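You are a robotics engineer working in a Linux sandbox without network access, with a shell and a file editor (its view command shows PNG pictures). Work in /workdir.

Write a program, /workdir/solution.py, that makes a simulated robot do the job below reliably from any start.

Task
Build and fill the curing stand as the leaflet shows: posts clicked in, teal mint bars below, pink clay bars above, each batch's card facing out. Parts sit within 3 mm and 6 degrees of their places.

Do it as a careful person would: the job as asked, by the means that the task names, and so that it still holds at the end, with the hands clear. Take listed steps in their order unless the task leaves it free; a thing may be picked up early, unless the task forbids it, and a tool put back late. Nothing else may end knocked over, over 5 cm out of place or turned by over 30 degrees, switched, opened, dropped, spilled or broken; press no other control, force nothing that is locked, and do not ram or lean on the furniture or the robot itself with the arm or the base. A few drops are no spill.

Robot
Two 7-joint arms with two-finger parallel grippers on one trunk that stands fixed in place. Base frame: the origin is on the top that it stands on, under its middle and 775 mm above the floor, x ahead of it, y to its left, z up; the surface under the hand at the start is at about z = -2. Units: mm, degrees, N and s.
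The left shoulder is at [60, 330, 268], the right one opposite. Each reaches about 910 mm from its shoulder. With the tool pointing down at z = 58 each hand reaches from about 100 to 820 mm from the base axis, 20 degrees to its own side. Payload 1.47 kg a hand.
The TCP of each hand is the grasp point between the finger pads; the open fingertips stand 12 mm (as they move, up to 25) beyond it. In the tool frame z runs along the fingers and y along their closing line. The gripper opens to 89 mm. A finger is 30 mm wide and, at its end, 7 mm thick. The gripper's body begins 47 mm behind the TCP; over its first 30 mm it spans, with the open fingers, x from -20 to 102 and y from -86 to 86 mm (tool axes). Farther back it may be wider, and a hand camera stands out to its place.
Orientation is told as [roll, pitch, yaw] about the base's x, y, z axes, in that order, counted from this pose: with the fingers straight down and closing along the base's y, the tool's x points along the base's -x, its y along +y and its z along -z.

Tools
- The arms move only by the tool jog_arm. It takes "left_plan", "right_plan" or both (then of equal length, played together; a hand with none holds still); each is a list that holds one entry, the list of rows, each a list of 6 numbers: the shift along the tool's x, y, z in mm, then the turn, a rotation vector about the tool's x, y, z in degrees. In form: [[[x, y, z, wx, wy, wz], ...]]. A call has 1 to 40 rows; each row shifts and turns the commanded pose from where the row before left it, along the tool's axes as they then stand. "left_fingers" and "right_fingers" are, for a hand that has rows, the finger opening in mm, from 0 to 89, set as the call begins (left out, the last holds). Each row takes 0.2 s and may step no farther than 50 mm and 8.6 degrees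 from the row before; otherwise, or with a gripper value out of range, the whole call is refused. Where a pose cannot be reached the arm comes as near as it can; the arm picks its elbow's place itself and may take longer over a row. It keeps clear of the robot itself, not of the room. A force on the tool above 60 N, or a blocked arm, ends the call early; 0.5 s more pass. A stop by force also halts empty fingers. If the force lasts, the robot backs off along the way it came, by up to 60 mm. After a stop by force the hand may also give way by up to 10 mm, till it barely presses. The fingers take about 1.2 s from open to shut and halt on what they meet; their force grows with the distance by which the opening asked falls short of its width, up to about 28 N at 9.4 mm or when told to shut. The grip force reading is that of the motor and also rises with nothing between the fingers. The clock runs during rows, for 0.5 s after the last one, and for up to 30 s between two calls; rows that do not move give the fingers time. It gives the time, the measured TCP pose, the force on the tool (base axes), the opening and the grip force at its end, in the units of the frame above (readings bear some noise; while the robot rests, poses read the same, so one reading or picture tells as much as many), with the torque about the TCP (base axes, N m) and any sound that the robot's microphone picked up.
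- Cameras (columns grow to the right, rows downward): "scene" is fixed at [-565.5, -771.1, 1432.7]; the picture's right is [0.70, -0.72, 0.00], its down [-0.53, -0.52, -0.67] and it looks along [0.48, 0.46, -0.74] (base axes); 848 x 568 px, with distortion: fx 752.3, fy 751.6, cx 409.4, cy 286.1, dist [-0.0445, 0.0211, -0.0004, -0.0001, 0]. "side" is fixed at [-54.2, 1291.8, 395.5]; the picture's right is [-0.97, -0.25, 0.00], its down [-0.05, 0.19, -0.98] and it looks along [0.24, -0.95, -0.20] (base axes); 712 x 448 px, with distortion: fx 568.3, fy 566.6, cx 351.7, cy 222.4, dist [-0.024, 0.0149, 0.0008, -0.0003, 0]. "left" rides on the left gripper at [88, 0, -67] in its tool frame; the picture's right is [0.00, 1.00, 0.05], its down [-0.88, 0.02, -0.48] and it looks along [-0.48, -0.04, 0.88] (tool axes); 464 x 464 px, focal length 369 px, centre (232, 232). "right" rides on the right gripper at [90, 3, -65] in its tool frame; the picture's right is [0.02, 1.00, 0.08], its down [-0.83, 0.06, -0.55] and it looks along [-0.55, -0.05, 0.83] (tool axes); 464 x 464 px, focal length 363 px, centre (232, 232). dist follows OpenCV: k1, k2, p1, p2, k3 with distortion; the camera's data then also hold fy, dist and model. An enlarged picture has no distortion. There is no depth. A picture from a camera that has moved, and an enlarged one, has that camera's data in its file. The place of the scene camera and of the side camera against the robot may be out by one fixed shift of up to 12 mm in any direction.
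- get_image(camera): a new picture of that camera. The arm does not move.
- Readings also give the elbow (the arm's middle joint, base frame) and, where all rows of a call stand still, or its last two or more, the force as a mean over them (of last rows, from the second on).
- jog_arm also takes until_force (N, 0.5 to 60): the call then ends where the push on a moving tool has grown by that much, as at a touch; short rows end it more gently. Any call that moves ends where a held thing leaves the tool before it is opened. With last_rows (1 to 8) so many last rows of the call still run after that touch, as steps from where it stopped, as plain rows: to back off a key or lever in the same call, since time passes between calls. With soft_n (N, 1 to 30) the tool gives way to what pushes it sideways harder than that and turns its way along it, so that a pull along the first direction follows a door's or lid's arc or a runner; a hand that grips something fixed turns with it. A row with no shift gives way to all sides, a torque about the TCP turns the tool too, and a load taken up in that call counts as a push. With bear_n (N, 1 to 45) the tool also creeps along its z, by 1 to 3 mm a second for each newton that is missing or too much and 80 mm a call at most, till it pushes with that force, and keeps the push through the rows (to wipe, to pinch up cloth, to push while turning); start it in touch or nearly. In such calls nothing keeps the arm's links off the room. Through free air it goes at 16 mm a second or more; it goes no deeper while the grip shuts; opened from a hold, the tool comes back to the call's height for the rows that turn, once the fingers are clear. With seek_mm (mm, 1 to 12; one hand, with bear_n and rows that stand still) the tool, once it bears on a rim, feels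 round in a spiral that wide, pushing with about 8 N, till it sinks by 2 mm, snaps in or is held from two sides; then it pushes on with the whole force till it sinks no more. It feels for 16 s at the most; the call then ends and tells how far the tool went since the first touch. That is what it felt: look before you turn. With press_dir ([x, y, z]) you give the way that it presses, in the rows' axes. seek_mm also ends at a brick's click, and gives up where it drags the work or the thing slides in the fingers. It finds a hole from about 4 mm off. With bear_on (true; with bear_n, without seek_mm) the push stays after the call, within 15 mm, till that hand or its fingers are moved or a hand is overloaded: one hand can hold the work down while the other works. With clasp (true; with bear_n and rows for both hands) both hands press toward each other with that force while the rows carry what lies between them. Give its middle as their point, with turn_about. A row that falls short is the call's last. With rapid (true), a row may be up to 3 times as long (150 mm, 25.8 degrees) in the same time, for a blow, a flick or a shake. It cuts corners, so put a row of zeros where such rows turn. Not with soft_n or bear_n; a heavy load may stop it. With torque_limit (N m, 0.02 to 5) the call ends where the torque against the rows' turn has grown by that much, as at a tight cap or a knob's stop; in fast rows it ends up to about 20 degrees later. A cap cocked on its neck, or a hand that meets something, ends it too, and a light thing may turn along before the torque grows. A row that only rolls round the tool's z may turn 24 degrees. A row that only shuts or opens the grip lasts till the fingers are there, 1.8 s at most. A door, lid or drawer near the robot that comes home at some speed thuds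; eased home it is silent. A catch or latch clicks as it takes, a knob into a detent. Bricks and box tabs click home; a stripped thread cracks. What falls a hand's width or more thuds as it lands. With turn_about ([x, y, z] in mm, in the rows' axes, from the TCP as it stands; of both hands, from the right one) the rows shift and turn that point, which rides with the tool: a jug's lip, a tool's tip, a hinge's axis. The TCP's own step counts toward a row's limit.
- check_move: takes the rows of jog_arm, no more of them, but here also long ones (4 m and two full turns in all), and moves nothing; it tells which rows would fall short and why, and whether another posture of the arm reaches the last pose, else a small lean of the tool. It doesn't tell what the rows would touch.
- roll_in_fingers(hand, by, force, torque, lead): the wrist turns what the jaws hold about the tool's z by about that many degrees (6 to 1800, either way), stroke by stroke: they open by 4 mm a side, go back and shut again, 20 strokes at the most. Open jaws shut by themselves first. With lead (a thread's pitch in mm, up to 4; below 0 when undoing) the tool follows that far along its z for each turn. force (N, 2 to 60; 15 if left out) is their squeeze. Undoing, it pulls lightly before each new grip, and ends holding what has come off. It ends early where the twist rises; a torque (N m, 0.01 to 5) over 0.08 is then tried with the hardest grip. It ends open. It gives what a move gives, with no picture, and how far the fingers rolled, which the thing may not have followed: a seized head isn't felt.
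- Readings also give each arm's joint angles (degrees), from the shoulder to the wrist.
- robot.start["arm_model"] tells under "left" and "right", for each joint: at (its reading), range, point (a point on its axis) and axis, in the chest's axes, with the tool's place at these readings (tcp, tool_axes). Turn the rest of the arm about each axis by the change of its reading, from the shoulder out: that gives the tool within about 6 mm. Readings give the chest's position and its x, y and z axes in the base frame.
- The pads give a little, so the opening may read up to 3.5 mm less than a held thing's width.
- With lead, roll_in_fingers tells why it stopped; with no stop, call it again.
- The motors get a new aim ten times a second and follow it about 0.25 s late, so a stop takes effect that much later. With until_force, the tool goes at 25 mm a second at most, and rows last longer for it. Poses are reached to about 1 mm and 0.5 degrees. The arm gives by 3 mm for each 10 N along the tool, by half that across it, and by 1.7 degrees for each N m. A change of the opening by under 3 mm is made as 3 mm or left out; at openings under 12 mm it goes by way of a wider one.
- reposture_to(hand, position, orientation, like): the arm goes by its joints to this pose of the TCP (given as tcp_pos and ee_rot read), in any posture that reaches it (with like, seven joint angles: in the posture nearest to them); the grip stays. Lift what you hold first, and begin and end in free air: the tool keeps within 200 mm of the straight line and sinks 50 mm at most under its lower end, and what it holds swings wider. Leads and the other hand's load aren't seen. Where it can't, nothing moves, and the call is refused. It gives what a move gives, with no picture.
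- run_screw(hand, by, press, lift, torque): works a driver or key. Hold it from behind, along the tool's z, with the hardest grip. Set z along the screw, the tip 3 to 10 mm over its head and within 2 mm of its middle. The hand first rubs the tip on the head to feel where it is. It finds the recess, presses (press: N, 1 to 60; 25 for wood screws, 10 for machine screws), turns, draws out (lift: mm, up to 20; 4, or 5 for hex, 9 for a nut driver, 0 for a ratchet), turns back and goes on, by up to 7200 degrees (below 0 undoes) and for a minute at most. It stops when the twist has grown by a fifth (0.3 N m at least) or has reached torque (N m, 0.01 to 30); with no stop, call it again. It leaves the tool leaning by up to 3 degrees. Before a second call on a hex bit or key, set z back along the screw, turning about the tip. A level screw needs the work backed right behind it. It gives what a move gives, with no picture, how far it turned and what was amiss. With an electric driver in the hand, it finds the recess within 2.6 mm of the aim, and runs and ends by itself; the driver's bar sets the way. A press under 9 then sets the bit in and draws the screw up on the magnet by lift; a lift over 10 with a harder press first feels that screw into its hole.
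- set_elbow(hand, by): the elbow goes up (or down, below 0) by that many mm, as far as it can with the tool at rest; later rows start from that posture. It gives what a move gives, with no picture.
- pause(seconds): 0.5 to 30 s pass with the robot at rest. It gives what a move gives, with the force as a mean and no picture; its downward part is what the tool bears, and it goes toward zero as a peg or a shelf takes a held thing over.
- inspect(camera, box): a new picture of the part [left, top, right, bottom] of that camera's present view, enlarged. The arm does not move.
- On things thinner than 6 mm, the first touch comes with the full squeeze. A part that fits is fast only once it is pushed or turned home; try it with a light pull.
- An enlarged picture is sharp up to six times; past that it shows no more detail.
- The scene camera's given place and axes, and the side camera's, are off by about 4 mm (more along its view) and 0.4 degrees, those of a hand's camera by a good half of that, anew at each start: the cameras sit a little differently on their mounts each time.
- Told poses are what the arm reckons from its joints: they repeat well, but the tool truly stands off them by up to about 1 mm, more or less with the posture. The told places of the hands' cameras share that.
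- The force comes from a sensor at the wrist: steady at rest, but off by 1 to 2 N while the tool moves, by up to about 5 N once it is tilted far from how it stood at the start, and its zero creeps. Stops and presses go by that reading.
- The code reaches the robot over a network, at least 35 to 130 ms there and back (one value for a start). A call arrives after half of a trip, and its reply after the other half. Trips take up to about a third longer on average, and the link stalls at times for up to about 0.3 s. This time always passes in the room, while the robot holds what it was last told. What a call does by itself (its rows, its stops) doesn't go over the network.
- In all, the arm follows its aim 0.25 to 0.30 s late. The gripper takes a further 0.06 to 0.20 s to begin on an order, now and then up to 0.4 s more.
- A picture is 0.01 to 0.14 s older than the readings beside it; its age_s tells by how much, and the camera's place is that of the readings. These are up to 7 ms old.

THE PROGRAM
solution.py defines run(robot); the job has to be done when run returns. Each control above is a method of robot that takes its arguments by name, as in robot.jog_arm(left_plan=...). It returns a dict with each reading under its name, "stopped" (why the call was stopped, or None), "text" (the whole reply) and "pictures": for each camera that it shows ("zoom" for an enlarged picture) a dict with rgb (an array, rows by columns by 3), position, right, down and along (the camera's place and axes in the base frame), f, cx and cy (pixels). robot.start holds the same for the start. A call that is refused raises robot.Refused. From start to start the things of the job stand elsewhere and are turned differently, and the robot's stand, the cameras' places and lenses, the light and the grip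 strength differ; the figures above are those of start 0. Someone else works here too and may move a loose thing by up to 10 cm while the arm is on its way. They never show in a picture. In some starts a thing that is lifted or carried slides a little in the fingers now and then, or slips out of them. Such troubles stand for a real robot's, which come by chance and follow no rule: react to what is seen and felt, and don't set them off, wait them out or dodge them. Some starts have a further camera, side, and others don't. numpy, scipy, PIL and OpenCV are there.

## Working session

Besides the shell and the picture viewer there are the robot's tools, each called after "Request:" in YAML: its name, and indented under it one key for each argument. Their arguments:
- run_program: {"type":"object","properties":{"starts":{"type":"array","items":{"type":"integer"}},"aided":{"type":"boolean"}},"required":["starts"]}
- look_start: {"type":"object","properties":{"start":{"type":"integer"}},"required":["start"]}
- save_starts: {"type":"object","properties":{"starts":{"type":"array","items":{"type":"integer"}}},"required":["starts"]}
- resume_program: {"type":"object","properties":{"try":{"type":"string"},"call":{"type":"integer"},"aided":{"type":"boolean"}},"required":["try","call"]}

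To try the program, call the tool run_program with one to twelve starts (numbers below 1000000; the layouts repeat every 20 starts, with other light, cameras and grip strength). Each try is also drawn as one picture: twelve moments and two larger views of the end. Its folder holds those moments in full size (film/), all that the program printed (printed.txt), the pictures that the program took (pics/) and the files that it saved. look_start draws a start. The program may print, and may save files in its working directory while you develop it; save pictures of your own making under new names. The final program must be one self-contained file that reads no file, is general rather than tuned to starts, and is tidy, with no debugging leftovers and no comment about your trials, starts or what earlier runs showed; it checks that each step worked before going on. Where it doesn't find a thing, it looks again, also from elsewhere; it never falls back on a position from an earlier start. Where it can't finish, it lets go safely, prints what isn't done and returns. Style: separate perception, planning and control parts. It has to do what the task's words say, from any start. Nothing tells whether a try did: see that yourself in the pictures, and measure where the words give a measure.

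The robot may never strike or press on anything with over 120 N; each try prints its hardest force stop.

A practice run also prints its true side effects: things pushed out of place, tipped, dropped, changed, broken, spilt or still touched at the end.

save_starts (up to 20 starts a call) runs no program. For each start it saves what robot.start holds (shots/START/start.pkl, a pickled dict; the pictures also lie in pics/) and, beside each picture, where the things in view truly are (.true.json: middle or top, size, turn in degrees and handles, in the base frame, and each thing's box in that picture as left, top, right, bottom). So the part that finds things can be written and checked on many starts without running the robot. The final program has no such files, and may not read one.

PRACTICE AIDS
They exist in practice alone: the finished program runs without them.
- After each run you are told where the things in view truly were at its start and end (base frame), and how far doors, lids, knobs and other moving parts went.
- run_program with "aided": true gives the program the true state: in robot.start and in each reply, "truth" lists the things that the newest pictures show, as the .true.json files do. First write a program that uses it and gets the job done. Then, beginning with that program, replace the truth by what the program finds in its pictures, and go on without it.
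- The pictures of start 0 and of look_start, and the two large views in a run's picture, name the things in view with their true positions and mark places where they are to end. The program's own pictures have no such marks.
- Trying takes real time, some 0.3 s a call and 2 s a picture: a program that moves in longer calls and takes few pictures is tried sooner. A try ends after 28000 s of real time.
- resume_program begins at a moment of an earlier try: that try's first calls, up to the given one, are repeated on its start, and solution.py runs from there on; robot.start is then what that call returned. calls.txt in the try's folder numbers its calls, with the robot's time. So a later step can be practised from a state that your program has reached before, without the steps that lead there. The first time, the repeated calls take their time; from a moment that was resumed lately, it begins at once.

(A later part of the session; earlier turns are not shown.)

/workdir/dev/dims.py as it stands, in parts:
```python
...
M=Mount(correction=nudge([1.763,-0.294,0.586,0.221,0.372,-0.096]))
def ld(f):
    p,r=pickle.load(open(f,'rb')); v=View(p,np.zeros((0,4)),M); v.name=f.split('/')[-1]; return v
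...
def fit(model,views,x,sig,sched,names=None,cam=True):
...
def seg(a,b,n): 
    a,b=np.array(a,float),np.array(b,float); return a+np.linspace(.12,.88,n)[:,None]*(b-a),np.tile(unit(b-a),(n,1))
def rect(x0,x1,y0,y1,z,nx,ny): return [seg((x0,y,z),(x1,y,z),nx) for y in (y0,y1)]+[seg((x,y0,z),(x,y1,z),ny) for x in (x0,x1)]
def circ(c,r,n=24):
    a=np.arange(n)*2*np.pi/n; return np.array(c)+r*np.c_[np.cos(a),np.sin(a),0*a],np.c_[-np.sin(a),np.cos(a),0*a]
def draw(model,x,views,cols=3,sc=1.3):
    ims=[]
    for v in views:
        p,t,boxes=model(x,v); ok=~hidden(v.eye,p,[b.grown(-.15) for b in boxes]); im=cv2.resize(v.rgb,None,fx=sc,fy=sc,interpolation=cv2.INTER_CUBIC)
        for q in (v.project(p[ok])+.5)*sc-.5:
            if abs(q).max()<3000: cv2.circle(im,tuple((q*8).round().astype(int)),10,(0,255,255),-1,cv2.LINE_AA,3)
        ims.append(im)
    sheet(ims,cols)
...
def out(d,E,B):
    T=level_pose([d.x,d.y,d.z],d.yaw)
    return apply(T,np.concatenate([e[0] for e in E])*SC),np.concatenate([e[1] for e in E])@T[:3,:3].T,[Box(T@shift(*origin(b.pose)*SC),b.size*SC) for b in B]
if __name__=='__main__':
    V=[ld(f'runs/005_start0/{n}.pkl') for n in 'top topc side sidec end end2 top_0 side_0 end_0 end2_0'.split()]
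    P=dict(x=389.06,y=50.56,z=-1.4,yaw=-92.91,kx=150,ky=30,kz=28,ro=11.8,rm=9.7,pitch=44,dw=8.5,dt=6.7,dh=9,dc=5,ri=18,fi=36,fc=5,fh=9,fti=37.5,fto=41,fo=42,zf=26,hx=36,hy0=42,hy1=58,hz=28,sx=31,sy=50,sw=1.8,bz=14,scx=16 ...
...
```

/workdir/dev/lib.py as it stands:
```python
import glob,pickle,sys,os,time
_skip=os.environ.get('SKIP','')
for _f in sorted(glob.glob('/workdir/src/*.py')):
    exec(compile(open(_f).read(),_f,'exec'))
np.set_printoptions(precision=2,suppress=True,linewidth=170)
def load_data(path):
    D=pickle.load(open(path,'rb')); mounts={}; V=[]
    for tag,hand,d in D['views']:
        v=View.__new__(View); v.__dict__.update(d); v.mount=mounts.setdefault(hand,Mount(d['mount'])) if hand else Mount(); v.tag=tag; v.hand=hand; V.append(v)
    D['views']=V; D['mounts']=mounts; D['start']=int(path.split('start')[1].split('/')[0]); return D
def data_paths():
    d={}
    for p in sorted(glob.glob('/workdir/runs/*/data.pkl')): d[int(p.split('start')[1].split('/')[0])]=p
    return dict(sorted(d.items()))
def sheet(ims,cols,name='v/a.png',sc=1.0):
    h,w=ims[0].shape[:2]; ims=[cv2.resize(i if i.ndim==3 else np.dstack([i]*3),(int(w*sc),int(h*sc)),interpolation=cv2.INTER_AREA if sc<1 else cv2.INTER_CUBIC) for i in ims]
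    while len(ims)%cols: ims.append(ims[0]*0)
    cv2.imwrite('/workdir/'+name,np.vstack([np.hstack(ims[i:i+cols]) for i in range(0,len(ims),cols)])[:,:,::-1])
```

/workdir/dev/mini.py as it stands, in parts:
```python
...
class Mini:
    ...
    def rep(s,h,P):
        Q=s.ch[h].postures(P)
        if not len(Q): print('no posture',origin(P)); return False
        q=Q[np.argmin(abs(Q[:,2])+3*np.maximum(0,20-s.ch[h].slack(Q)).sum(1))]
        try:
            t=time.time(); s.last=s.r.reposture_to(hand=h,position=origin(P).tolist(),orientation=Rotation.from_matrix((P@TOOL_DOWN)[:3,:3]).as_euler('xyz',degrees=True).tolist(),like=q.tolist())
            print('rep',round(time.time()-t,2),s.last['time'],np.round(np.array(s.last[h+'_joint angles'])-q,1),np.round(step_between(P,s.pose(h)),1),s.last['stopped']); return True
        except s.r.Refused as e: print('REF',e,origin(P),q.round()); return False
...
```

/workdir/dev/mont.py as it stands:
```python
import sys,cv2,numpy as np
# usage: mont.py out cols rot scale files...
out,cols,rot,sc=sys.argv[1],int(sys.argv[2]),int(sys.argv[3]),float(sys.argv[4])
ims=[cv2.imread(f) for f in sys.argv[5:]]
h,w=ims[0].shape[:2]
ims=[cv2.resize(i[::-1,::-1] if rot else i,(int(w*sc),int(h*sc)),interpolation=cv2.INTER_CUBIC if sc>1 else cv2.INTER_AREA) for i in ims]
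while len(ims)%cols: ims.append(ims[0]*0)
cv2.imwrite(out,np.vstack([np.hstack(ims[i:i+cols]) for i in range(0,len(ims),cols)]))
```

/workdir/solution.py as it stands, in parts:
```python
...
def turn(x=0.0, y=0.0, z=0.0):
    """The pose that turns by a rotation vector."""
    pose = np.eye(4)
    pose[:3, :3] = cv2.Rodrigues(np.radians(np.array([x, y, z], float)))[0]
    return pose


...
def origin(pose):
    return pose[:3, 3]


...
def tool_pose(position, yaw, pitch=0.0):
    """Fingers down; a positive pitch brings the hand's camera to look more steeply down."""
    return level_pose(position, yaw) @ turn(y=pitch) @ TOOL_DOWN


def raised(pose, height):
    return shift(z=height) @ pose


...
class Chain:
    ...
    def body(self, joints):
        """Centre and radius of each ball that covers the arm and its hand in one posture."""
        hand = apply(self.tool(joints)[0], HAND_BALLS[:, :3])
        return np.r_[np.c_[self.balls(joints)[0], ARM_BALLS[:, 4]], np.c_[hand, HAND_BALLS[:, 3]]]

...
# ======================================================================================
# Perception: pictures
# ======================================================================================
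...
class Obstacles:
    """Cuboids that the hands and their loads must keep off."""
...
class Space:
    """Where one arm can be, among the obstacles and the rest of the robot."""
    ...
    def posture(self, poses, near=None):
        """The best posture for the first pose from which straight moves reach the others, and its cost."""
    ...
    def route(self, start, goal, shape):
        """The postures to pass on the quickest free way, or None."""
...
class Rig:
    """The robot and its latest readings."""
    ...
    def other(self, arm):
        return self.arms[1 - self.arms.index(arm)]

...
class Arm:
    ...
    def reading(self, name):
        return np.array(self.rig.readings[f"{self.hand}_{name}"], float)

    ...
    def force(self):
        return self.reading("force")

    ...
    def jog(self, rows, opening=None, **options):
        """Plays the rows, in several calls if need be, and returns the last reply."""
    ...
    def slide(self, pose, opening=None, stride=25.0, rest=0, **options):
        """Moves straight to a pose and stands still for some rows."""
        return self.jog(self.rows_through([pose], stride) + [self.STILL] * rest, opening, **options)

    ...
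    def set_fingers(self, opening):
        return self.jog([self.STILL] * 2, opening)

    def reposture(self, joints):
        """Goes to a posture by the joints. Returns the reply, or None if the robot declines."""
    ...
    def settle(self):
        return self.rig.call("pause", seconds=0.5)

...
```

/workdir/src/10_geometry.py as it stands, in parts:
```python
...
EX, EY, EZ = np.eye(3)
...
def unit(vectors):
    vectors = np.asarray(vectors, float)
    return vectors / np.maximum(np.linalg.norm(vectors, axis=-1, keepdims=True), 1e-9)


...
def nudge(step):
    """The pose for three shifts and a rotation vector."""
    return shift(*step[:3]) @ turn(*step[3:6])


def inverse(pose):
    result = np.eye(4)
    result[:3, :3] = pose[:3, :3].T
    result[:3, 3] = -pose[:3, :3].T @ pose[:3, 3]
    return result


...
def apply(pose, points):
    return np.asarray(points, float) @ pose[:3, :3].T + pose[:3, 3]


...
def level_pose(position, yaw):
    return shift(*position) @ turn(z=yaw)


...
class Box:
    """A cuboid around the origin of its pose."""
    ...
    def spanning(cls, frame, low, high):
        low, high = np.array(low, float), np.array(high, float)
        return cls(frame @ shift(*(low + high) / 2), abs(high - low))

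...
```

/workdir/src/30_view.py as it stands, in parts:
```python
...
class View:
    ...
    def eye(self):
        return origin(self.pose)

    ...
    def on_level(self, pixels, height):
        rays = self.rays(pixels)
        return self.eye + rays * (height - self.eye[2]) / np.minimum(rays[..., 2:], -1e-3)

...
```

View /workdir/v/b.png

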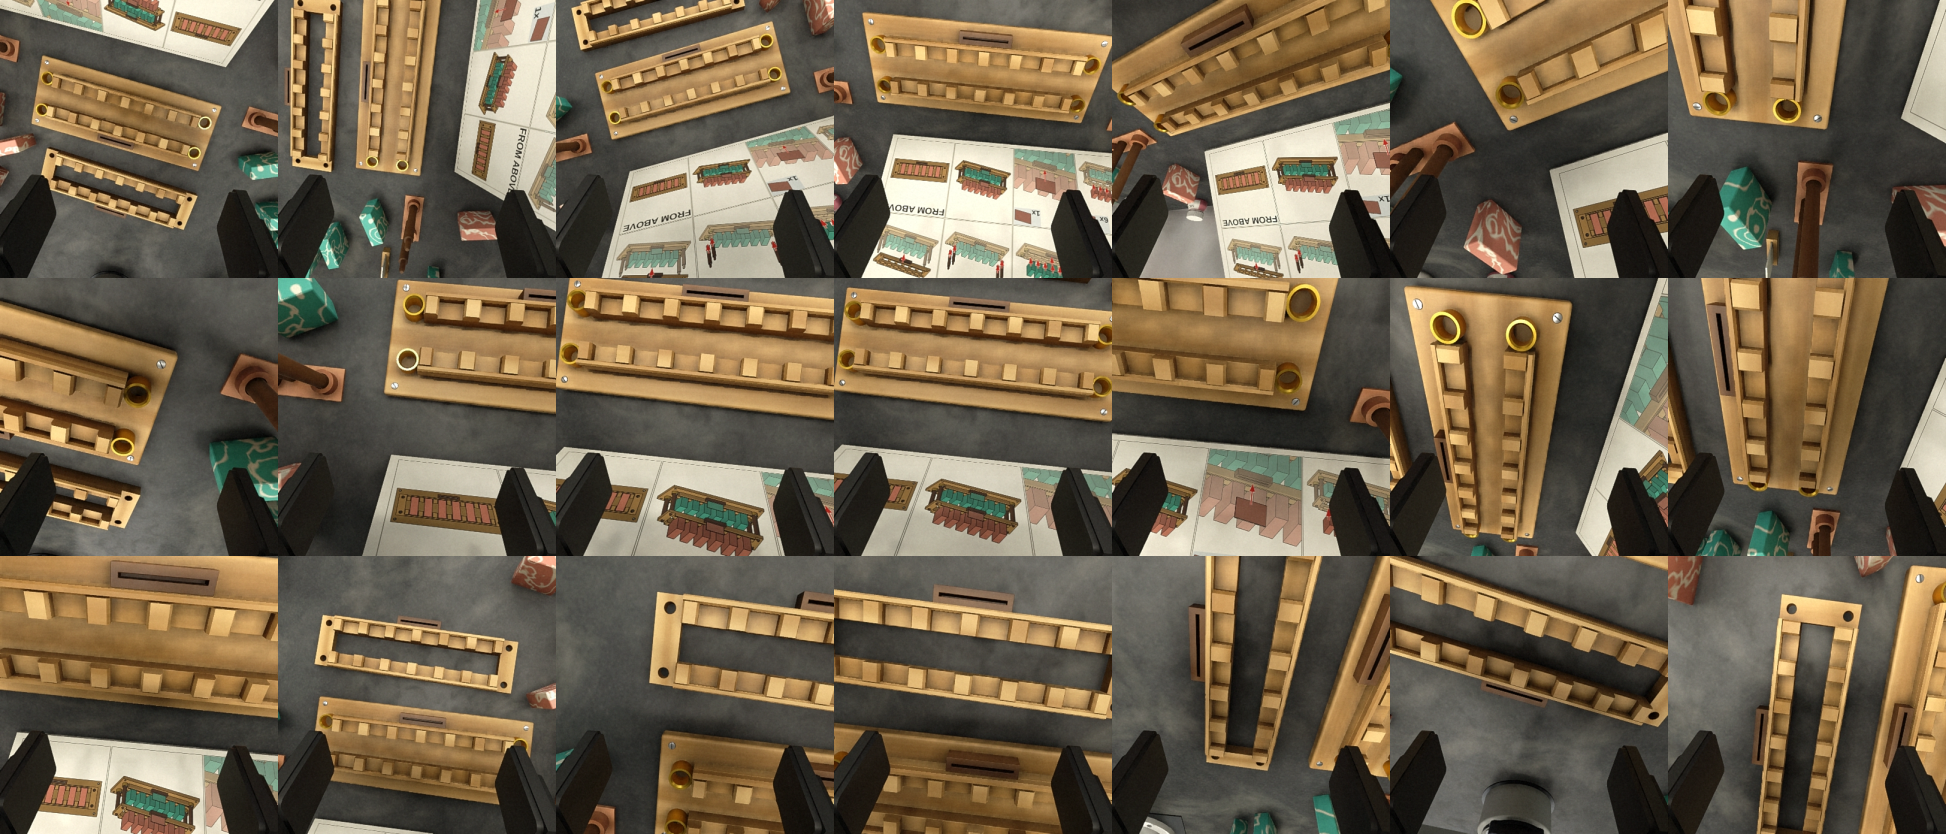

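```bash
cd /workdir && cat > dev/dims2.py <<'E'
__name__='x'
exec(open('/workdir/dev/dims.py').read())
M.correction=nudge([1.79,-0.27,0.52,0.19,0.36,-0.1])
v0=ld('runs/005_start0/card_0.pkl'); v1=ld('runs/005_start0/card_1.pkl'); v6=ld('runs/003_start0/v06.pkl'); v5=ld('runs/003_start0/v05.pkl')
tip=v0.on_level([1160-928,376],124.6); print(tip)
P=dict(x=tip[0],y=tip[1],z=-1.4,yaw=-92.9,top=123,rt=2.5,sh=105,r=8,rp=4.5,cone=119,cz=18,cr=14,ci=9,px0=-16,px1=80,py=18,pz=4,cx=0,cy=0); names=list(P)
def post(x,v):
    d=NS(**dict(zip(names,x))); E=[circ((0,0,d.top),d.rt),circ((0,0,d.sh),d.r),circ((0,0,d.sh),d.rp),circ((d.cx,d.cy,d.cz),d.cr),circ((d.cx,d.cy,d.cz),d.ci),circ((d.cx,d.cy,d.pz),d.cr)]
    e=apply(inverse(level_pose([d.x,d.y,d.z],d.yaw)),v.eye); s=unit(np.cross(e,EZ))
    for a in (-1,1): E+=[seg(a*d.r*s+20*EZ,a*d.r*s+d.sh*EZ,30),seg(a*d.rp*s+d.sh*EZ,a*d.rp*s+d.cone*EZ,10),seg(a*d.rp*s+d.cone*EZ,a*d.rt*s+d.top*EZ,8)]
    E+=rect(d.px0,d.px1,-d.py,d.py,d.pz,30,10)
    return out(d,E,[])
V=[v0,v1,v6,v5]
x=fit(post,V,list(P.values()),np.r_[1,1,.01,.01,.01,[2]*(len(P)-5)],[3,2,1,.6],names,cam=False)
draw(post,x,V,4,1.0); os.rename('v/a.png','v/b.png')
V=[ld('runs/005_start0/card.pkl'),ld('runs/005_start0/card2.pkl')]
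P=dict(x=381,y=-312,z=-1.4,yaw=-92.9,top=46,w=30,t=1.1,hx=36,hy=8,hz=14,sx=30.8,sw=1.8,oy=0); names=list(P)
def card(x,v):
    d=NS(**dict(zip(names,x))); E=rect(-d.w,d.w,d.oy-d.t,d.oy+d.t,d.top,20,4)+rect(-d.hx,d.hx,-d.hy,d.hy,d.hz,20,6)+rect(-d.hx,d.hx,-d.hy,d.hy,0,20,6)+rect(-d.sx,d.sx,-d.sw,d.sw,d.hz,20,3)
    return out(d,E,[Box.spanning(np.eye(4),(-d.w,-d.t,0),(d.w,d.t,d.top)),Box.spanning(np.eye(4),(-d.hx,-d.hy,0),(d.hx,d.hy,d.hz))])
x=fit(card,V,list(P.values()),np.r_[1,1,.01,.01,[2]*(len(P)-4)],[2,1,.6,.6],names,cam=False)
draw(card,x,V,4,1.0); a=cv2.imread('v/a.png')
V=[ld(f'runs/003_start0/v{n:02d}.pkl') for n in (0,1,2,3,5,6,7,8,11,12,20)]+[ld(f'runs/005_start0/{n}.pkl') for n in 'top side end end2'.split()]
P=dict(x=389.01,y=50.61,z=-1.4,yaw=-92.89,bx=175,by0=65,by1=65,bz=14,scx=166,scy=56,scr=3.8,scz=15); names=list(P)
def board(x,v):
    d=NS(**dict(zip(names,x))); E=rect(-d.bx,d.bx,-d.by0,d.by1,d.bz,60,20)+rect(-d.bx,d.bx,-d.by0,d.by1,0,60,20)
    for a in (-1,1):
        for b in (-1,1): E+=[circ((a*d.scx,b*d.scy,d.scz),d.scr,16),circ((a*150,b*30,28),11.8)]
    return out(d,E,[Box.spanning(np.eye(4),(-d.bx,-d.by0,0),(d.bx,d.by1,d.bz))])
x=fit(board,V,list(P.values()),np.r_[.1,.1,.01,.01,[2]*(len(P)-4)],[3,2,1,.6,.6],names,cam=False)
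draw(board,x,[V[0],V[3],V[-1],V[-2]],4,1.0)
cv2.imwrite('v/a.png',np.vstack([cv2.imread('v/b.png'),a,cv2.imread('v/a.png')]))
E
python dev/dims2.py
```

```text
[ 433.35 -174.46  124.6 ]
support [0.76 0.61 0.63 0.37] view shifts [-0.06  0.26  0.11 -0.15  0.03  0.22  0.09 -0.13]
{'x': 432.82, 'y': -174.55, 'z': -1.4, 'yaw': -92.9, 'top': 123.0, 'rt': 2.83, 'sh': 104.05, 'r': 7.95, 'rp': 4.79, 'cone': 119.67, 'cz': 16.18, 'cr': 13.98, 'ci': 9.1, 'px0': -14.22, 'px1': 81.16, 'py': 19.91, 'pz': 3.99, 'cx': -0.35, 'cy': 0.19} []
support [0.89 0.88] view shifts [-0.13 -0.09 -0.    0.14]
{'x': 380.87, 'y': -312.12, 'z': -1.4, 'yaw': -92.9, 'top': 45.76, 'w': 30.08, 't': 1.07, 'hx': 35.96, 'hy': 7.97, 'hz': 13.93, 'sx': 30.83, 'sw': 1.87, 'oy': 0.24} []
support [0.47 0.55 0.4  0.41 0.77 0.73 0.65 0.51 0.73 0.5  0.48 0.88 0.85 0.83 0.85] view shifts [-0.17  0.5  -0.16 -0.03  0.01  0.06  0.14  0.26  0.12  0.1   0.19  0.15 -0.14  0.01  0.01  0.16 -0.41  0.16 -0.1   0.33  0.04  0.2   0.03 -0.13 -0.12 -0.03  0.07  0.14
  0.26  0.14]
{'x': 389.13, 'y': 50.55, 'z': -1.4, 'yaw': -92.89, 'bx': 174.52, 'by0': 67.34, 'by1': 67.09, 'bz': 12.39, 'scx': 162.96, 'scy': 56.98, 'scr': 3.59, 'scz': 14.72} []
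```

View /workdir/v/a.png

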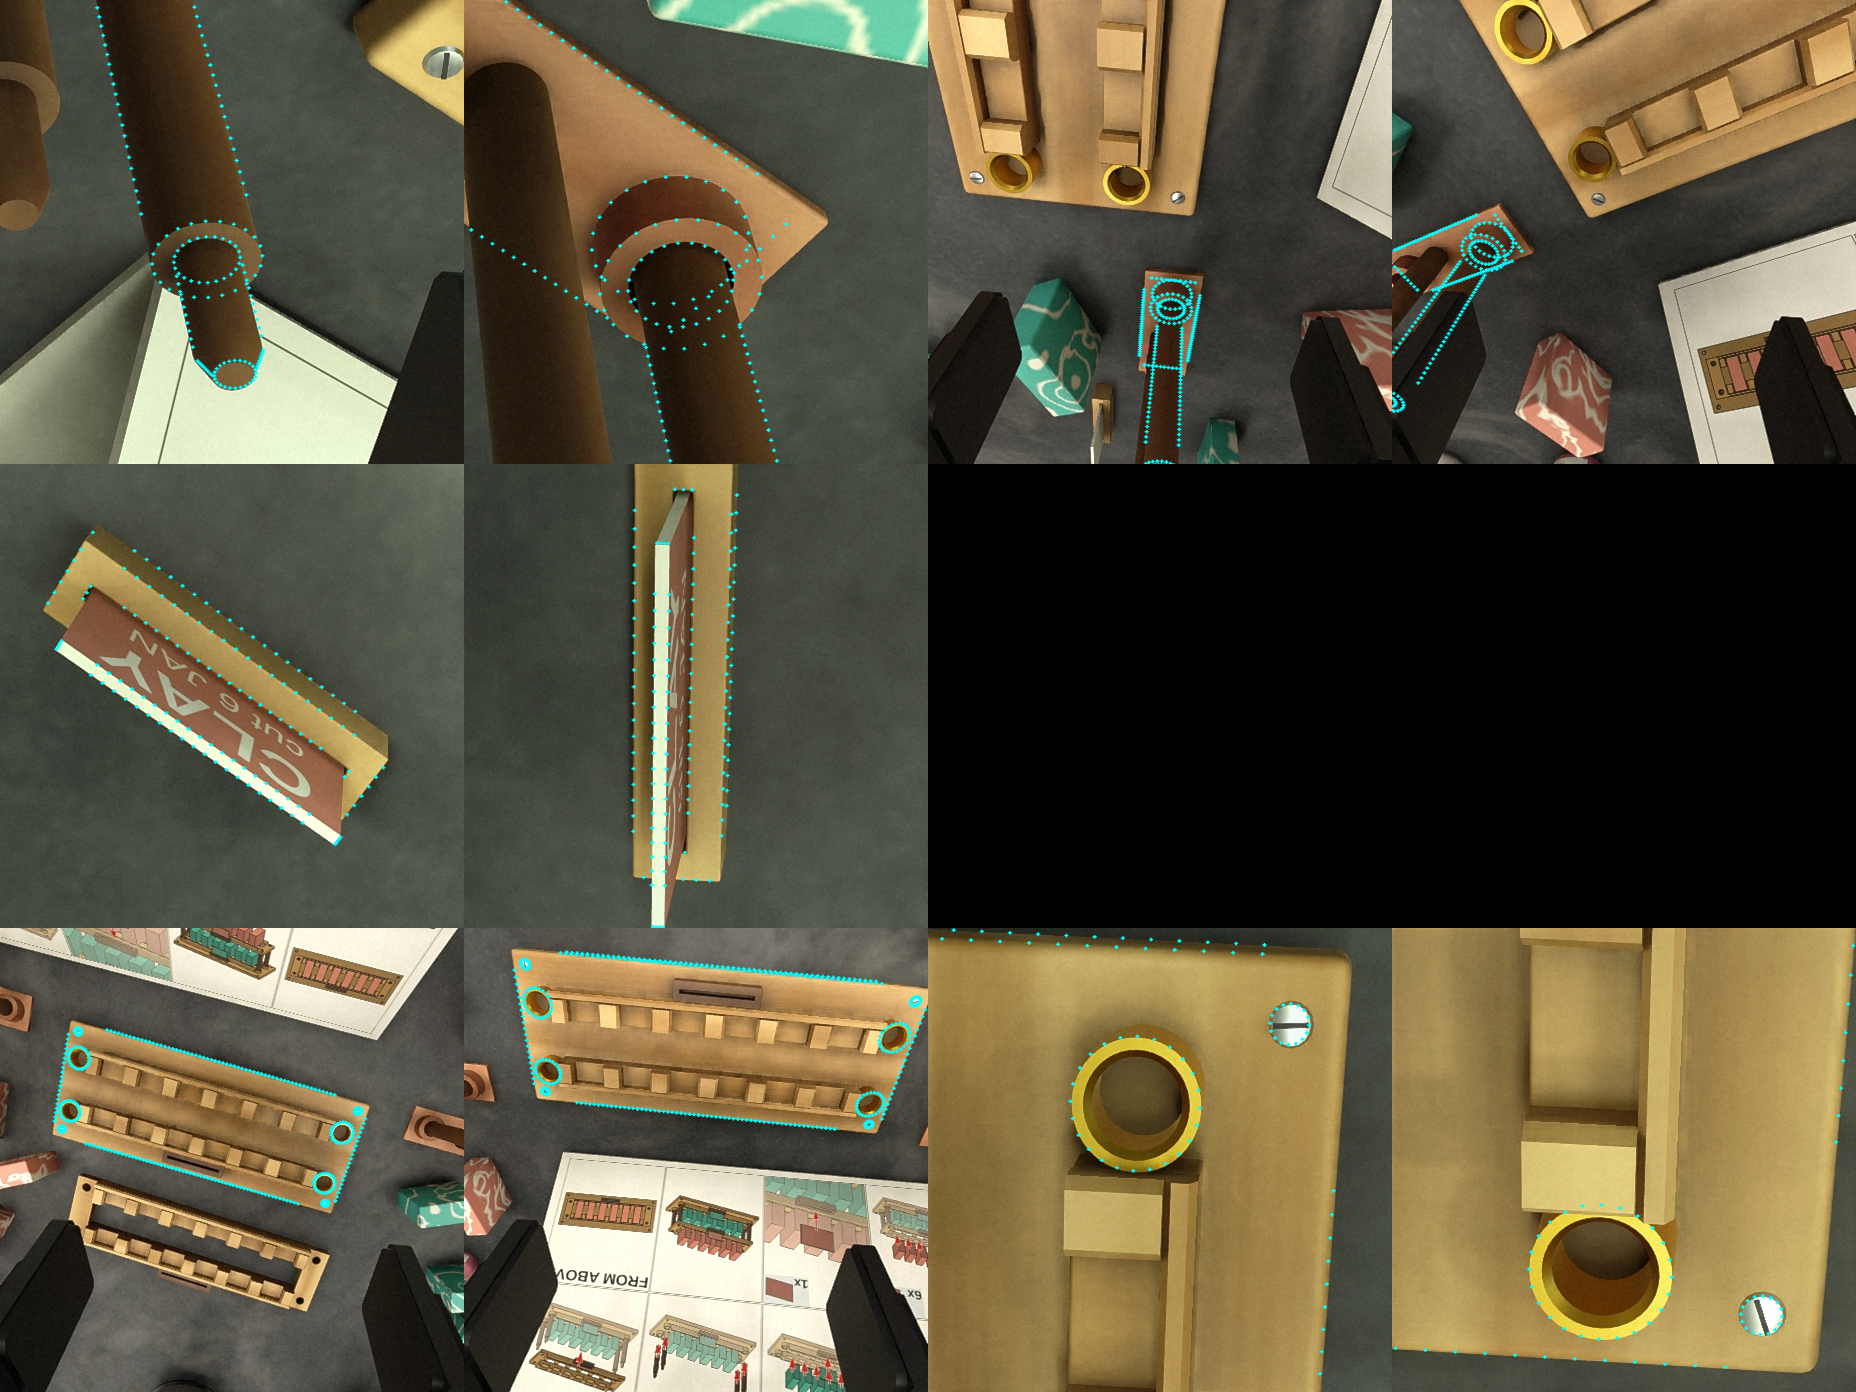

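```bash
cd /workdir
cat > dev/tail_phys.py <<'E'
import pickle, time
def run(robot):
    rig=Rig(robot); L,R=rig.arms; SC=np.array([.9,.9,1.025]); S=level_pose([389.01,50.61,-1.4],-92.89)
    at=lambda *p: apply(S,np.array(p)*SC)
    obst=Obstacles([Box.spanning(S,(-900,-700,-50),(900,400,100))])
    def log(n,a,r):
        print(n,'t',r['time'],'pos',origin(a.pose).round(1),'F',a.force,'T',a.reading('wrist_torque'),'w',a.opening,a.reading('grip_force'),'stop:',r['stopped'],[l for l in r['text'].split('\n') if not l.startswith(('left','right','time','chest'))],[k for k in r if not k.startswith(('left','right'))] if n=='close' else '')
    def go(arm,P):
        o=rig.other(arm); sp=Space(arm.chain,obst,o.chain.body(o.joints)); q,c=sp.posture([P],arm.joints)
        if q is None: print('no posture',origin(P))
        for w in sp.route(arm.joints,q,arm.shape): arm.reposture(w)
    def pic(n,a,pts=None):
        r=robot.get_image(camera=a.hand); cv2.imwrite(n+'.png',r['pictures'][a.hand]['rgb'][:,:,::-1]); pickle.dump((r['pictures'][a.hand],{k:v for k,v in rig.readings.items() if k!='pictures'}),open(n+'.pkl','wb'))
        print(' ',n,[(t['name'],t['centre'],t['yaw'],t['tilt']) for t in r['truth'] if np.linalg.norm(np.array(t['centre'][:2])-origin(a.pose)[:2])<45])
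    def pick(n,a,G,op,up=130):
        go(a,raised(G,up)); a.slide(raised(G,60),op); pic(n+'_hover',a); a.slide(G,stride=10,rest=1); pic(n+'_open',a)
        log('close',a,a.set_fingers(0)); pic(n+'_shut',a); log('lift',a,a.slide(raised(G,up),stride=15,rest=3)); pic(n+'_lift',a)
    go(L,tool_pose([200,550,400],100))
    # bar across thickness
    G=tool_pose([480,-347,53],-5+90); pick('bar1',R,G,50)
    P=tool_pose(at(22,0,26)+[0,0,54.4],-92.89+90); go(R,raised(P,110)); R.slide(raised(P,15),rest=2); pic('bar1_pre',R)
    log('down',R,R.slide(raised(P,-3),stride=4,until_force=8)); log('rest',R,R.settle()); log('open',R,R.set_fingers(28)); R.slide(raised(P,110)); pic('bar1_done',R)
    # bar across length, 1.5 mm off
    G=tool_pose([552,-190,53],-82); pick('bar2',R,G,85)
    P=tool_pose(at(-22+1.5,1.2,26)+[0,0,54.4],-92.89); go(R,raised(P,110)); R.slide(raised(P,15),rest=2); pic('bar2_pre',R)
    log('down',R,R.slide(raised(P,-3),stride=4,until_force=8)); log('rest',R,R.settle()); log('open',R,R.set_fingers(75)); R.slide(raised(P,110)); pic('bar2_done',R)
    # card
    G=tool_pose([380.87,-312.12,45.7-12+24],-92.9); pick('card',R,G,20)
    P=tool_pose(at(0,-50,60)+[0,0,12],-92.89); go(R,raised(P,110)); R.slide(raised(P,15),rest=2); pic('card_pre',R)
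    log('down',R,R.slide(raised(P,-2),stride=2,until_force=4)); log('rest',R,R.settle()); pic('card_down',R); log('open',R,R.set_fingers(6)); R.slide(raised(P,110)); pic('card_done',R)
    # post
    G=tool_pose([432.82,-174.55,2.7+102.5-30+25],-92.9); pick('post',R,G,30,150)
    P=tool_pose(at(150,30,114)+[0,0,-5],-92.89); go(R,raised(P,120)); R.slide(raised(P,20),rest=2); pic('post_pre',R)
    log('down',R,R.slide(raised(P,-2),stride=3,until_force=5)); log('rest',R,R.settle())
    for i in range(14):
        log('push',R,R.jog([[0,0,1.5,0,0,0]]+[R.STILL]*2))
        if abs(R.force[2])>45: break
    pic('post_down',R)
    log('open',R,R.set_fingers(30)); R.slide(raised(P,110)); pic('post_done',R)
    # shelf by the back rail
    U=level_pose([247.28,33.69,-1.4],-94.84)
    G=tool_pose(apply(U,[0,27,2+25]),-94.84+180); pick('shelf',R,G,40,100)
    log('tilt',R,R.slide(raised(G,100)@turn(z=20),rest=3)); R.slide(raised(G,100)); pic('shelf_2',R)
    log('down',R,R.slide(raised(G,5))); log('down',R,R.slide(raised(G,-3),until_force=5)); R.set_fingers(40); R.slide(raised(G,150))
    print(' '*3000)
E
cat src/*.py dev/tail_phys.py > solution.py
```

```text
(no output)
```

Request:
run_program:
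  starts: [0]
  aided: true

```text
start 0: the program ran to its end; ended at 139 s after 101 calls; force stops 0; side effects: none; picture: runs/010_start0/film.png
truly, at the start (base frame, mm): upper shelf middle [241.0, 34.0, 9.0], turned -95.0 degrees; mint soap bar middle [480.0, -347.0, 27.0], turned -5.0 degrees; mint soap bar middle [283.0, -261.0, 27.0], turned -161.0 degrees; mint soap bar middle [186.0, 390.0, 27.0], turned -25.0 degrees; mint soap bar middle [236.0, -287.0, 27.0], turned 170.0 degrees; mint soap bar middle [66.0, -215.0, 27.0], turned 153.0 degrees; mint soap bar middle [363.0, -201.0, 27.0], turned -158.0 degrees; mint card middle [418.0, 413.0, 24.0], turned -93.0 degrees; clay soap bar middle [204.0, 272.0, 27.0], turned -112.0 degrees; clay soap bar middle [347.0, 281.0, 27.0], turned 88.0 degrees; clay soap bar middle [477.0, 421.0, 27.0], turned 7.0 degrees; clay soap bar middle [552.0, -190.0, 27.0], turned -82.0 degrees; clay soap bar middle [128.0, 204.0, 27.0], turned 163.0 degrees; clay soap bar middle [294.0, 235.0, 27.0], turned -155.0 degrees; clay card middle [381.0, -312.0, 24.0], turned -93.0 degrees; shelf post middle [456.0, 270.0, 64.0], turned -93.0 degrees
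truly, at the end (base frame, mm): upper shelf middle [241.0, 35.0, 9.0], turned -94.0 degrees; mint soap bar middle [389.0, 31.0, 53.0], turned -92.0 degrees; mint soap bar middle [283.0, -261.0, 27.0], turned -161.0 degrees; mint soap bar middle [186.0, 390.0, 27.0], turned -25.0 degrees; mint soap bar middle [236.0, -287.0, 27.0], turned 170.0 degrees; mint soap bar middle [66.0, -215.0, 27.0], turned 153.0 degrees; mint soap bar middle [363.0, -201.0, 27.0], turned -158.0 degrees; mint card middle [418.0, 413.0, 24.0], turned -93.0 degrees; clay soap bar middle [204.0, 272.0, 27.0], turned -112.0 degrees; clay soap bar middle [347.0, 281.0, 27.0], turned 88.0 degrees; clay soap bar middle [477.0, 421.0, 27.0], turned 7.0 degrees; clay soap bar middle [391.0, 71.0, 53.0], turned -93.0 degrees; clay soap bar middle [128.0, 204.0, 27.0], turned 163.0 degrees; clay soap bar middle [294.0, 235.0, 27.0], turned -155.0 degrees; clay card middle [351.0, 54.0, 48.0], turned -93.0 degrees; shelf post middle [456.0, 270.0, 64.0], turned -93.0 degrees
```

```bash
cd /workdir && R=runs/010_start0 && cut -c1-330 $R/printed.txt | head -90; python dev/mont.py v/a.png 6 1 0.7 $R/bar1_{hover,open,shut,lift,pre,done}.png $R/bar2_{hover,open,shut,lift,pre,done}.png $R/card_{hover,open,lift,pre,down,done}.png $R/post_{hover,open,lift,pre,down,done}.png $R/shelf_{hover,open,shut,lift,2}.png
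```

```text
  bar1_hover [('mint soap bar', [480.0, -347.0, 27.0], -5.0, 0)]
  bar1_open [('mint soap bar', [480.0, -347.0, 27.0], -5.0, 0)]
close t 17.2 pos [ 479.7 -346.4   52.9] F [-0.1 -0.1 -0.1] T [ 0.01 -0.03  0.01] w 22.4 28.4 stop: None [] ['stopped', 'text', 'time', 'chest position', 'chest axes', 'truth', 'pictures']
  bar1_shut [('mint soap bar', [480.0, -347.0, 27.0], -5.0, 0)]
lift t 20.3 pos [ 480.7 -347.4  184.2] F [ 0.3  0.  -0.9] T [0.   0.03 0.  ] w 22.4 27.6 stop: None [] 
  bar1_lift [('mint soap bar', [481.0, -348.0, 158.0], -5.0, 0)]
  bar1_pre [('mint soap bar', [387.0, 30.0, 69.0], -93.0, 0)]
down t 28.9 pos [388.7  31.3  79.4] F [-0.6 -1.4  4.3] T [-0.13 -0.08  0.02] w 22.4 28.5 stop: None [] 
rest t 30.0 pos [388.7  31.3  79.4] F [-0.8 -1.1  4.2] T [-0.15 -0.09  0.04] w 22.4 27.8 stop: None [] 
open t 31.6 pos [388.6  31.3  79.3] F [-0.2  0.1  0.2] T [-0.01 -0.04  0.01] w 27.5 0.1 stop: None [] 
  bar1_done [('mint soap bar', [388.0, 31.0, 53.0], -93.0, 0)]
  bar2_hover [('clay soap bar', [552.0, -190.0, 27.0], -82.0, 0)]
  bar2_open [('clay soap bar', [552.0, -190.0, 27.0], -82.0, 0)]
close t 40.9 pos [ 551.8 -189.7   53.6] F [0.1 0.2 0.3] T [ 0.   -0.03  0.01] w 63.2 27.7 stop: None [] ['stopped', 'text', 'time', 'chest position', 'chest axes', 'truth', 'pictures']
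  bar2_shut [('clay soap bar', [552.0, -189.0, 27.0], -82.0, 0)]
lift t 44.0 pos [ 552.6 -190.9  183.1] F [-0.2 -0.1 -0.8] T [ 0.02 -0.04  0.  ] w 63.2 27.6 stop: None [] 
  bar2_lift [('clay soap bar', [552.0, -190.0, 156.0], -82.0, 0)]
  bar2_pre [('mint soap bar', [388.0, 31.0, 53.0], -93.0, 0), ('clay soap bar', [390.0, 70.0, 68.0], -93.0, 0)]
down t 51.0 pos [391.5  69.6  80.3] F [-0.4 -0.1  0.4] T [ 0.01 -0.04  0.  ] w 62.9 27.7 stop: stopped in row 5 (right hand): the force on the tool changed by as much as was asked; the commanded pose now lies on the row's line, as far along as the tool got ["stopped in row 5 (right hand): the force on the tool changed by as much
rest t 52.1 pos [390.6  69.3  80.1] F [ 0.3 -0.1  0.1] T [ 0.01 -0.02  0.  ] w 62.9 28.0 stop: None [] 
open t 53.5 pos [390.6  69.3  80. ] F [0.  0.  0.1] T [ 0.   -0.01  0.  ] w 75.1 0.0 stop: None [] 
  bar2_done [('mint soap bar', [388.0, 31.0, 53.0], -93.0, 0), ('clay soap bar', [391.0, 70.0, 53.0], -93.0, 0)]
  card_hover [('clay card', [381.0, -312.0, 24.0], -93.0, 0)]
  card_open [('clay card', [381.0, -312.0, 24.0], -93.0, 0)]
close t 63.9 pos [ 380.6 -313.1   58.2] F [1.5 0.1 0.1] T [-0.03 -0.12  0.03] w 1.7 24.7 stop: None [] ['stopped', 'text', 'time', 'chest position', 'chest axes', 'truth', 'pictures']
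  card_shut [('clay card', [381.0, -312.0, 24.0], -93.0, 1)]
lift t 67.0 pos [ 380.7 -312.4  187.2] F [ 0.  -0.3  0. ] T [0.05 0.   0.  ] w 1.7 24.4 stop: None [] 
  card_lift [('clay card', [381.0, -312.0, 153.0], -93.0, 0)]
  card_pre [('clay card', [344.0, 54.0, 54.0], -93.0, 0)]
down t 73.8 pos [344.   53.7  82.4] F [-0.3 -0.2  0.9] T [ 0.06 -0.05  0.  ] w 1.7 24.7 stop: stopped in row 5 (right hand): the force on the tool changed by as much as was asked; the commanded pose now lies on the row's line, as far along as the tool got ["stopped in row 5 (right hand): the force on the tool changed by as much 
rest t 74.9 pos [344.   53.7  82.4] F [-0.4 -0.2  0.3] T [ 0.05 -0.07  0.  ] w 1.7 24.1 stop: None [] 
  card_down [('clay card', [344.0, 54.0, 49.0], -93.0, 0)]
open t 76.4 pos [344.3  53.2  82.6] F [-0.2  0.3  0.4] T [ 0.01 -0.06  0.01] w 6.1 0.2 stop: None [] 
  card_done [('clay card', [351.0, 54.0, 48.0], -93.0, 19)]
  post_hover []
  post_open []
close t 86.3 pos [ 433.4 -174.7  100. ] F [ 0.  -0.2  0.3] T [ 0.04 -0.02  0.01] w 14.3 27.8 stop: None [] ['stopped', 'text', 'time', 'chest position', 'chest axes', 'truth', 'pictures']
  post_shut []
lift t 89.8 pos [ 433.1 -174.3  250.6] F [-0.1 -0.2 -0.2] T [ 0.03 -0.03  0.  ] w 14.3 27.7 stop: None [] 
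  post_lift []
  post_pre []
down t 96.9 pos [409.7 -85.7 111.5] F [0.7 0.1 1.1] T [ 0.01 -0.06  0.01] w 14.3 28.1 stop: stopped in row 8 (right hand): the force on the tool changed by as much as was asked; the commanded pose now lies on the row's line, as far along as the tool got ["stopped in row 8 (right hand): the force on the tool changed by as much as
rest t 97.9 pos [409.  -85.6 111.7] F [ 2.6 -0.1  0.1] T [ 0.04 -0.23  0.01] w 14.3 28.1 stop: None [] 
push t 99.1 pos [409.2 -85.2 111.5] F [ 1.2 -0.4  3.9] T [ 0.01 -0.15  0.01] w 14.3 28.0 stop: None [] 
push t 100.3 pos [409.3 -85.2 111.4] F [ 0.7 -0.6  6.1] T [-0.02 -0.07  0.01] w 14.3 27.7 stop: None [] 
push t 101.5 pos [409.5 -84.9 111.3] F [ 0.1 -0.9  7.8] T [-0.07 -0.02  0.01] w 14.3 27.9 stop: None [] 
push t 102.6 pos [409.9 -85.1 110.1] F [-0.3 -3.3 10.2] T [-0.03 -0.01  0.01] w 14.3 27.7 stop: None ['heard: snap'] 
push t 103.8 pos [409.9 -85.  110.1] F [-0.9 -4.  12.6] T [-0.06  0.04  0.01] w 14.3 27.7 stop: None [] 
push t 105.0 pos [410.  -84.8 109.7] F [-2.5 -4.7 15.6] T [-0.07  0.06  0.  ] w 14.3 27.8 stop: None [] 
push t 106.2 pos [409.8 -84.5 108.1] F [-2.1 -4.  15.1] T [-0.08  0.07  0.  ] w 14.3 27.7 stop: None [] 
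push t 107.3 pos [410.  -84.5 107. ] F [-1.7 -3.6 15.8] T [-0.07  0.04  0.01] w 14.3 27.6 stop: None [] 
push t 108.5 pos [410.1 -84.3 106. ] F [-2.5 -2.5 15.9] T [-0.07  0.1   0.  ] w 14.3 28.0 stop: None [] 
push t 109.7 pos [410.  -84.1 103.9] F [-2.3 -2.1 15.1] T [-0.04  0.07  0.  ] w 14.3 27.4 stop: None [] 
push t 110.9 pos [410.1 -83.8 103. ] F [-2.6 -2.3 16.1] T [-0.05  0.04  0.  ] w 14.3 27.9 stop: None [] 
push t 112.0 pos [410.3 -83.4 101.7] F [-2.5 -2.8 16.4] T [0.   0.08 0.01] w 14.3 27.7 stop: None [] 
push t 113.2 pos [410.1 -83.3  99.2] F [-1.9 -1.8 14.9] T [-0.03  0.05  0.01] w 14.3 28.1 stop: None [] 
push t 114.4 pos [410.1 -83.1  98. ] F [-2.3 -2.  15.3] T [-0.08  0.04  0.  ] w 14.3 27.6 stop: None [] 
  post_down []
open t 116.3 pos [409.9 -83.3  98. ] F [ 0.2 -0.2  0.3] T [0.03 0.03 0.01] w 29.9 0.1 stop: None [] 
  post_done []
  shelf_hover [('upper shelf', [241.0, 34.0, 9.0], -95.0, 0)]
  shelf_open [('upper shelf', [241.0, 34.0, 9.0], -95.0, 0)]
close t 127.5 pos [274.8  30.4  27. ] F [-0.2 -0.2  0. ] T [-0.07 -0.07 -0.02] w 21.8 27.9 stop: None [] ['stopped', 'text', 'time', 'chest position', 'chest axes', 'truth', 'pictures']
  shelf_shut [('upper shelf', [240.0, 34.0, 9.0], -95.0, 0)]
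lift t 130.1 pos [273.5  30.7 125.1] F [-0.2 -0.3 -2.2] T [ 0.05 -0.09  0.  ] w 21.8 27.4 stop: None [] 
  shelf_lift [('upper shelf', [240.0, 35.0, 107.0], -95.0, 0)]
tilt t 132.0 pos [274.5  32.  126. ] F [ 0.2 -0.4 -2.2] T [ 0.04 -0.04  0.01] w 21.8 28.4 stop: None [] 
  shelf_2 [('upper shelf', [241.0, 36.0, 108.0], -95.0, 0)]
down t 134.6 pos [273.2  31.2  30. ] F [ 0.  -0.3 -2.1] T [ 0.03 -0.08  0.01] w 21.8 27.8 stop: None [] 
down t 135.7 pos [274.8  31.2  26.9] F [-0.1 -0.3 -2.2] T [ 0.05 -0.08  0.01] w 21.8 27.4 stop: stopped in row 1 (right hand): the force on the tool changed by as much as was asked; the commanded pose now lies on the row's line, as far along as the tool got ["stopped in row 1 (right hand): the force on the tool changed by as muc
                                                                                                                                                                                                                                                                                                                                          
```

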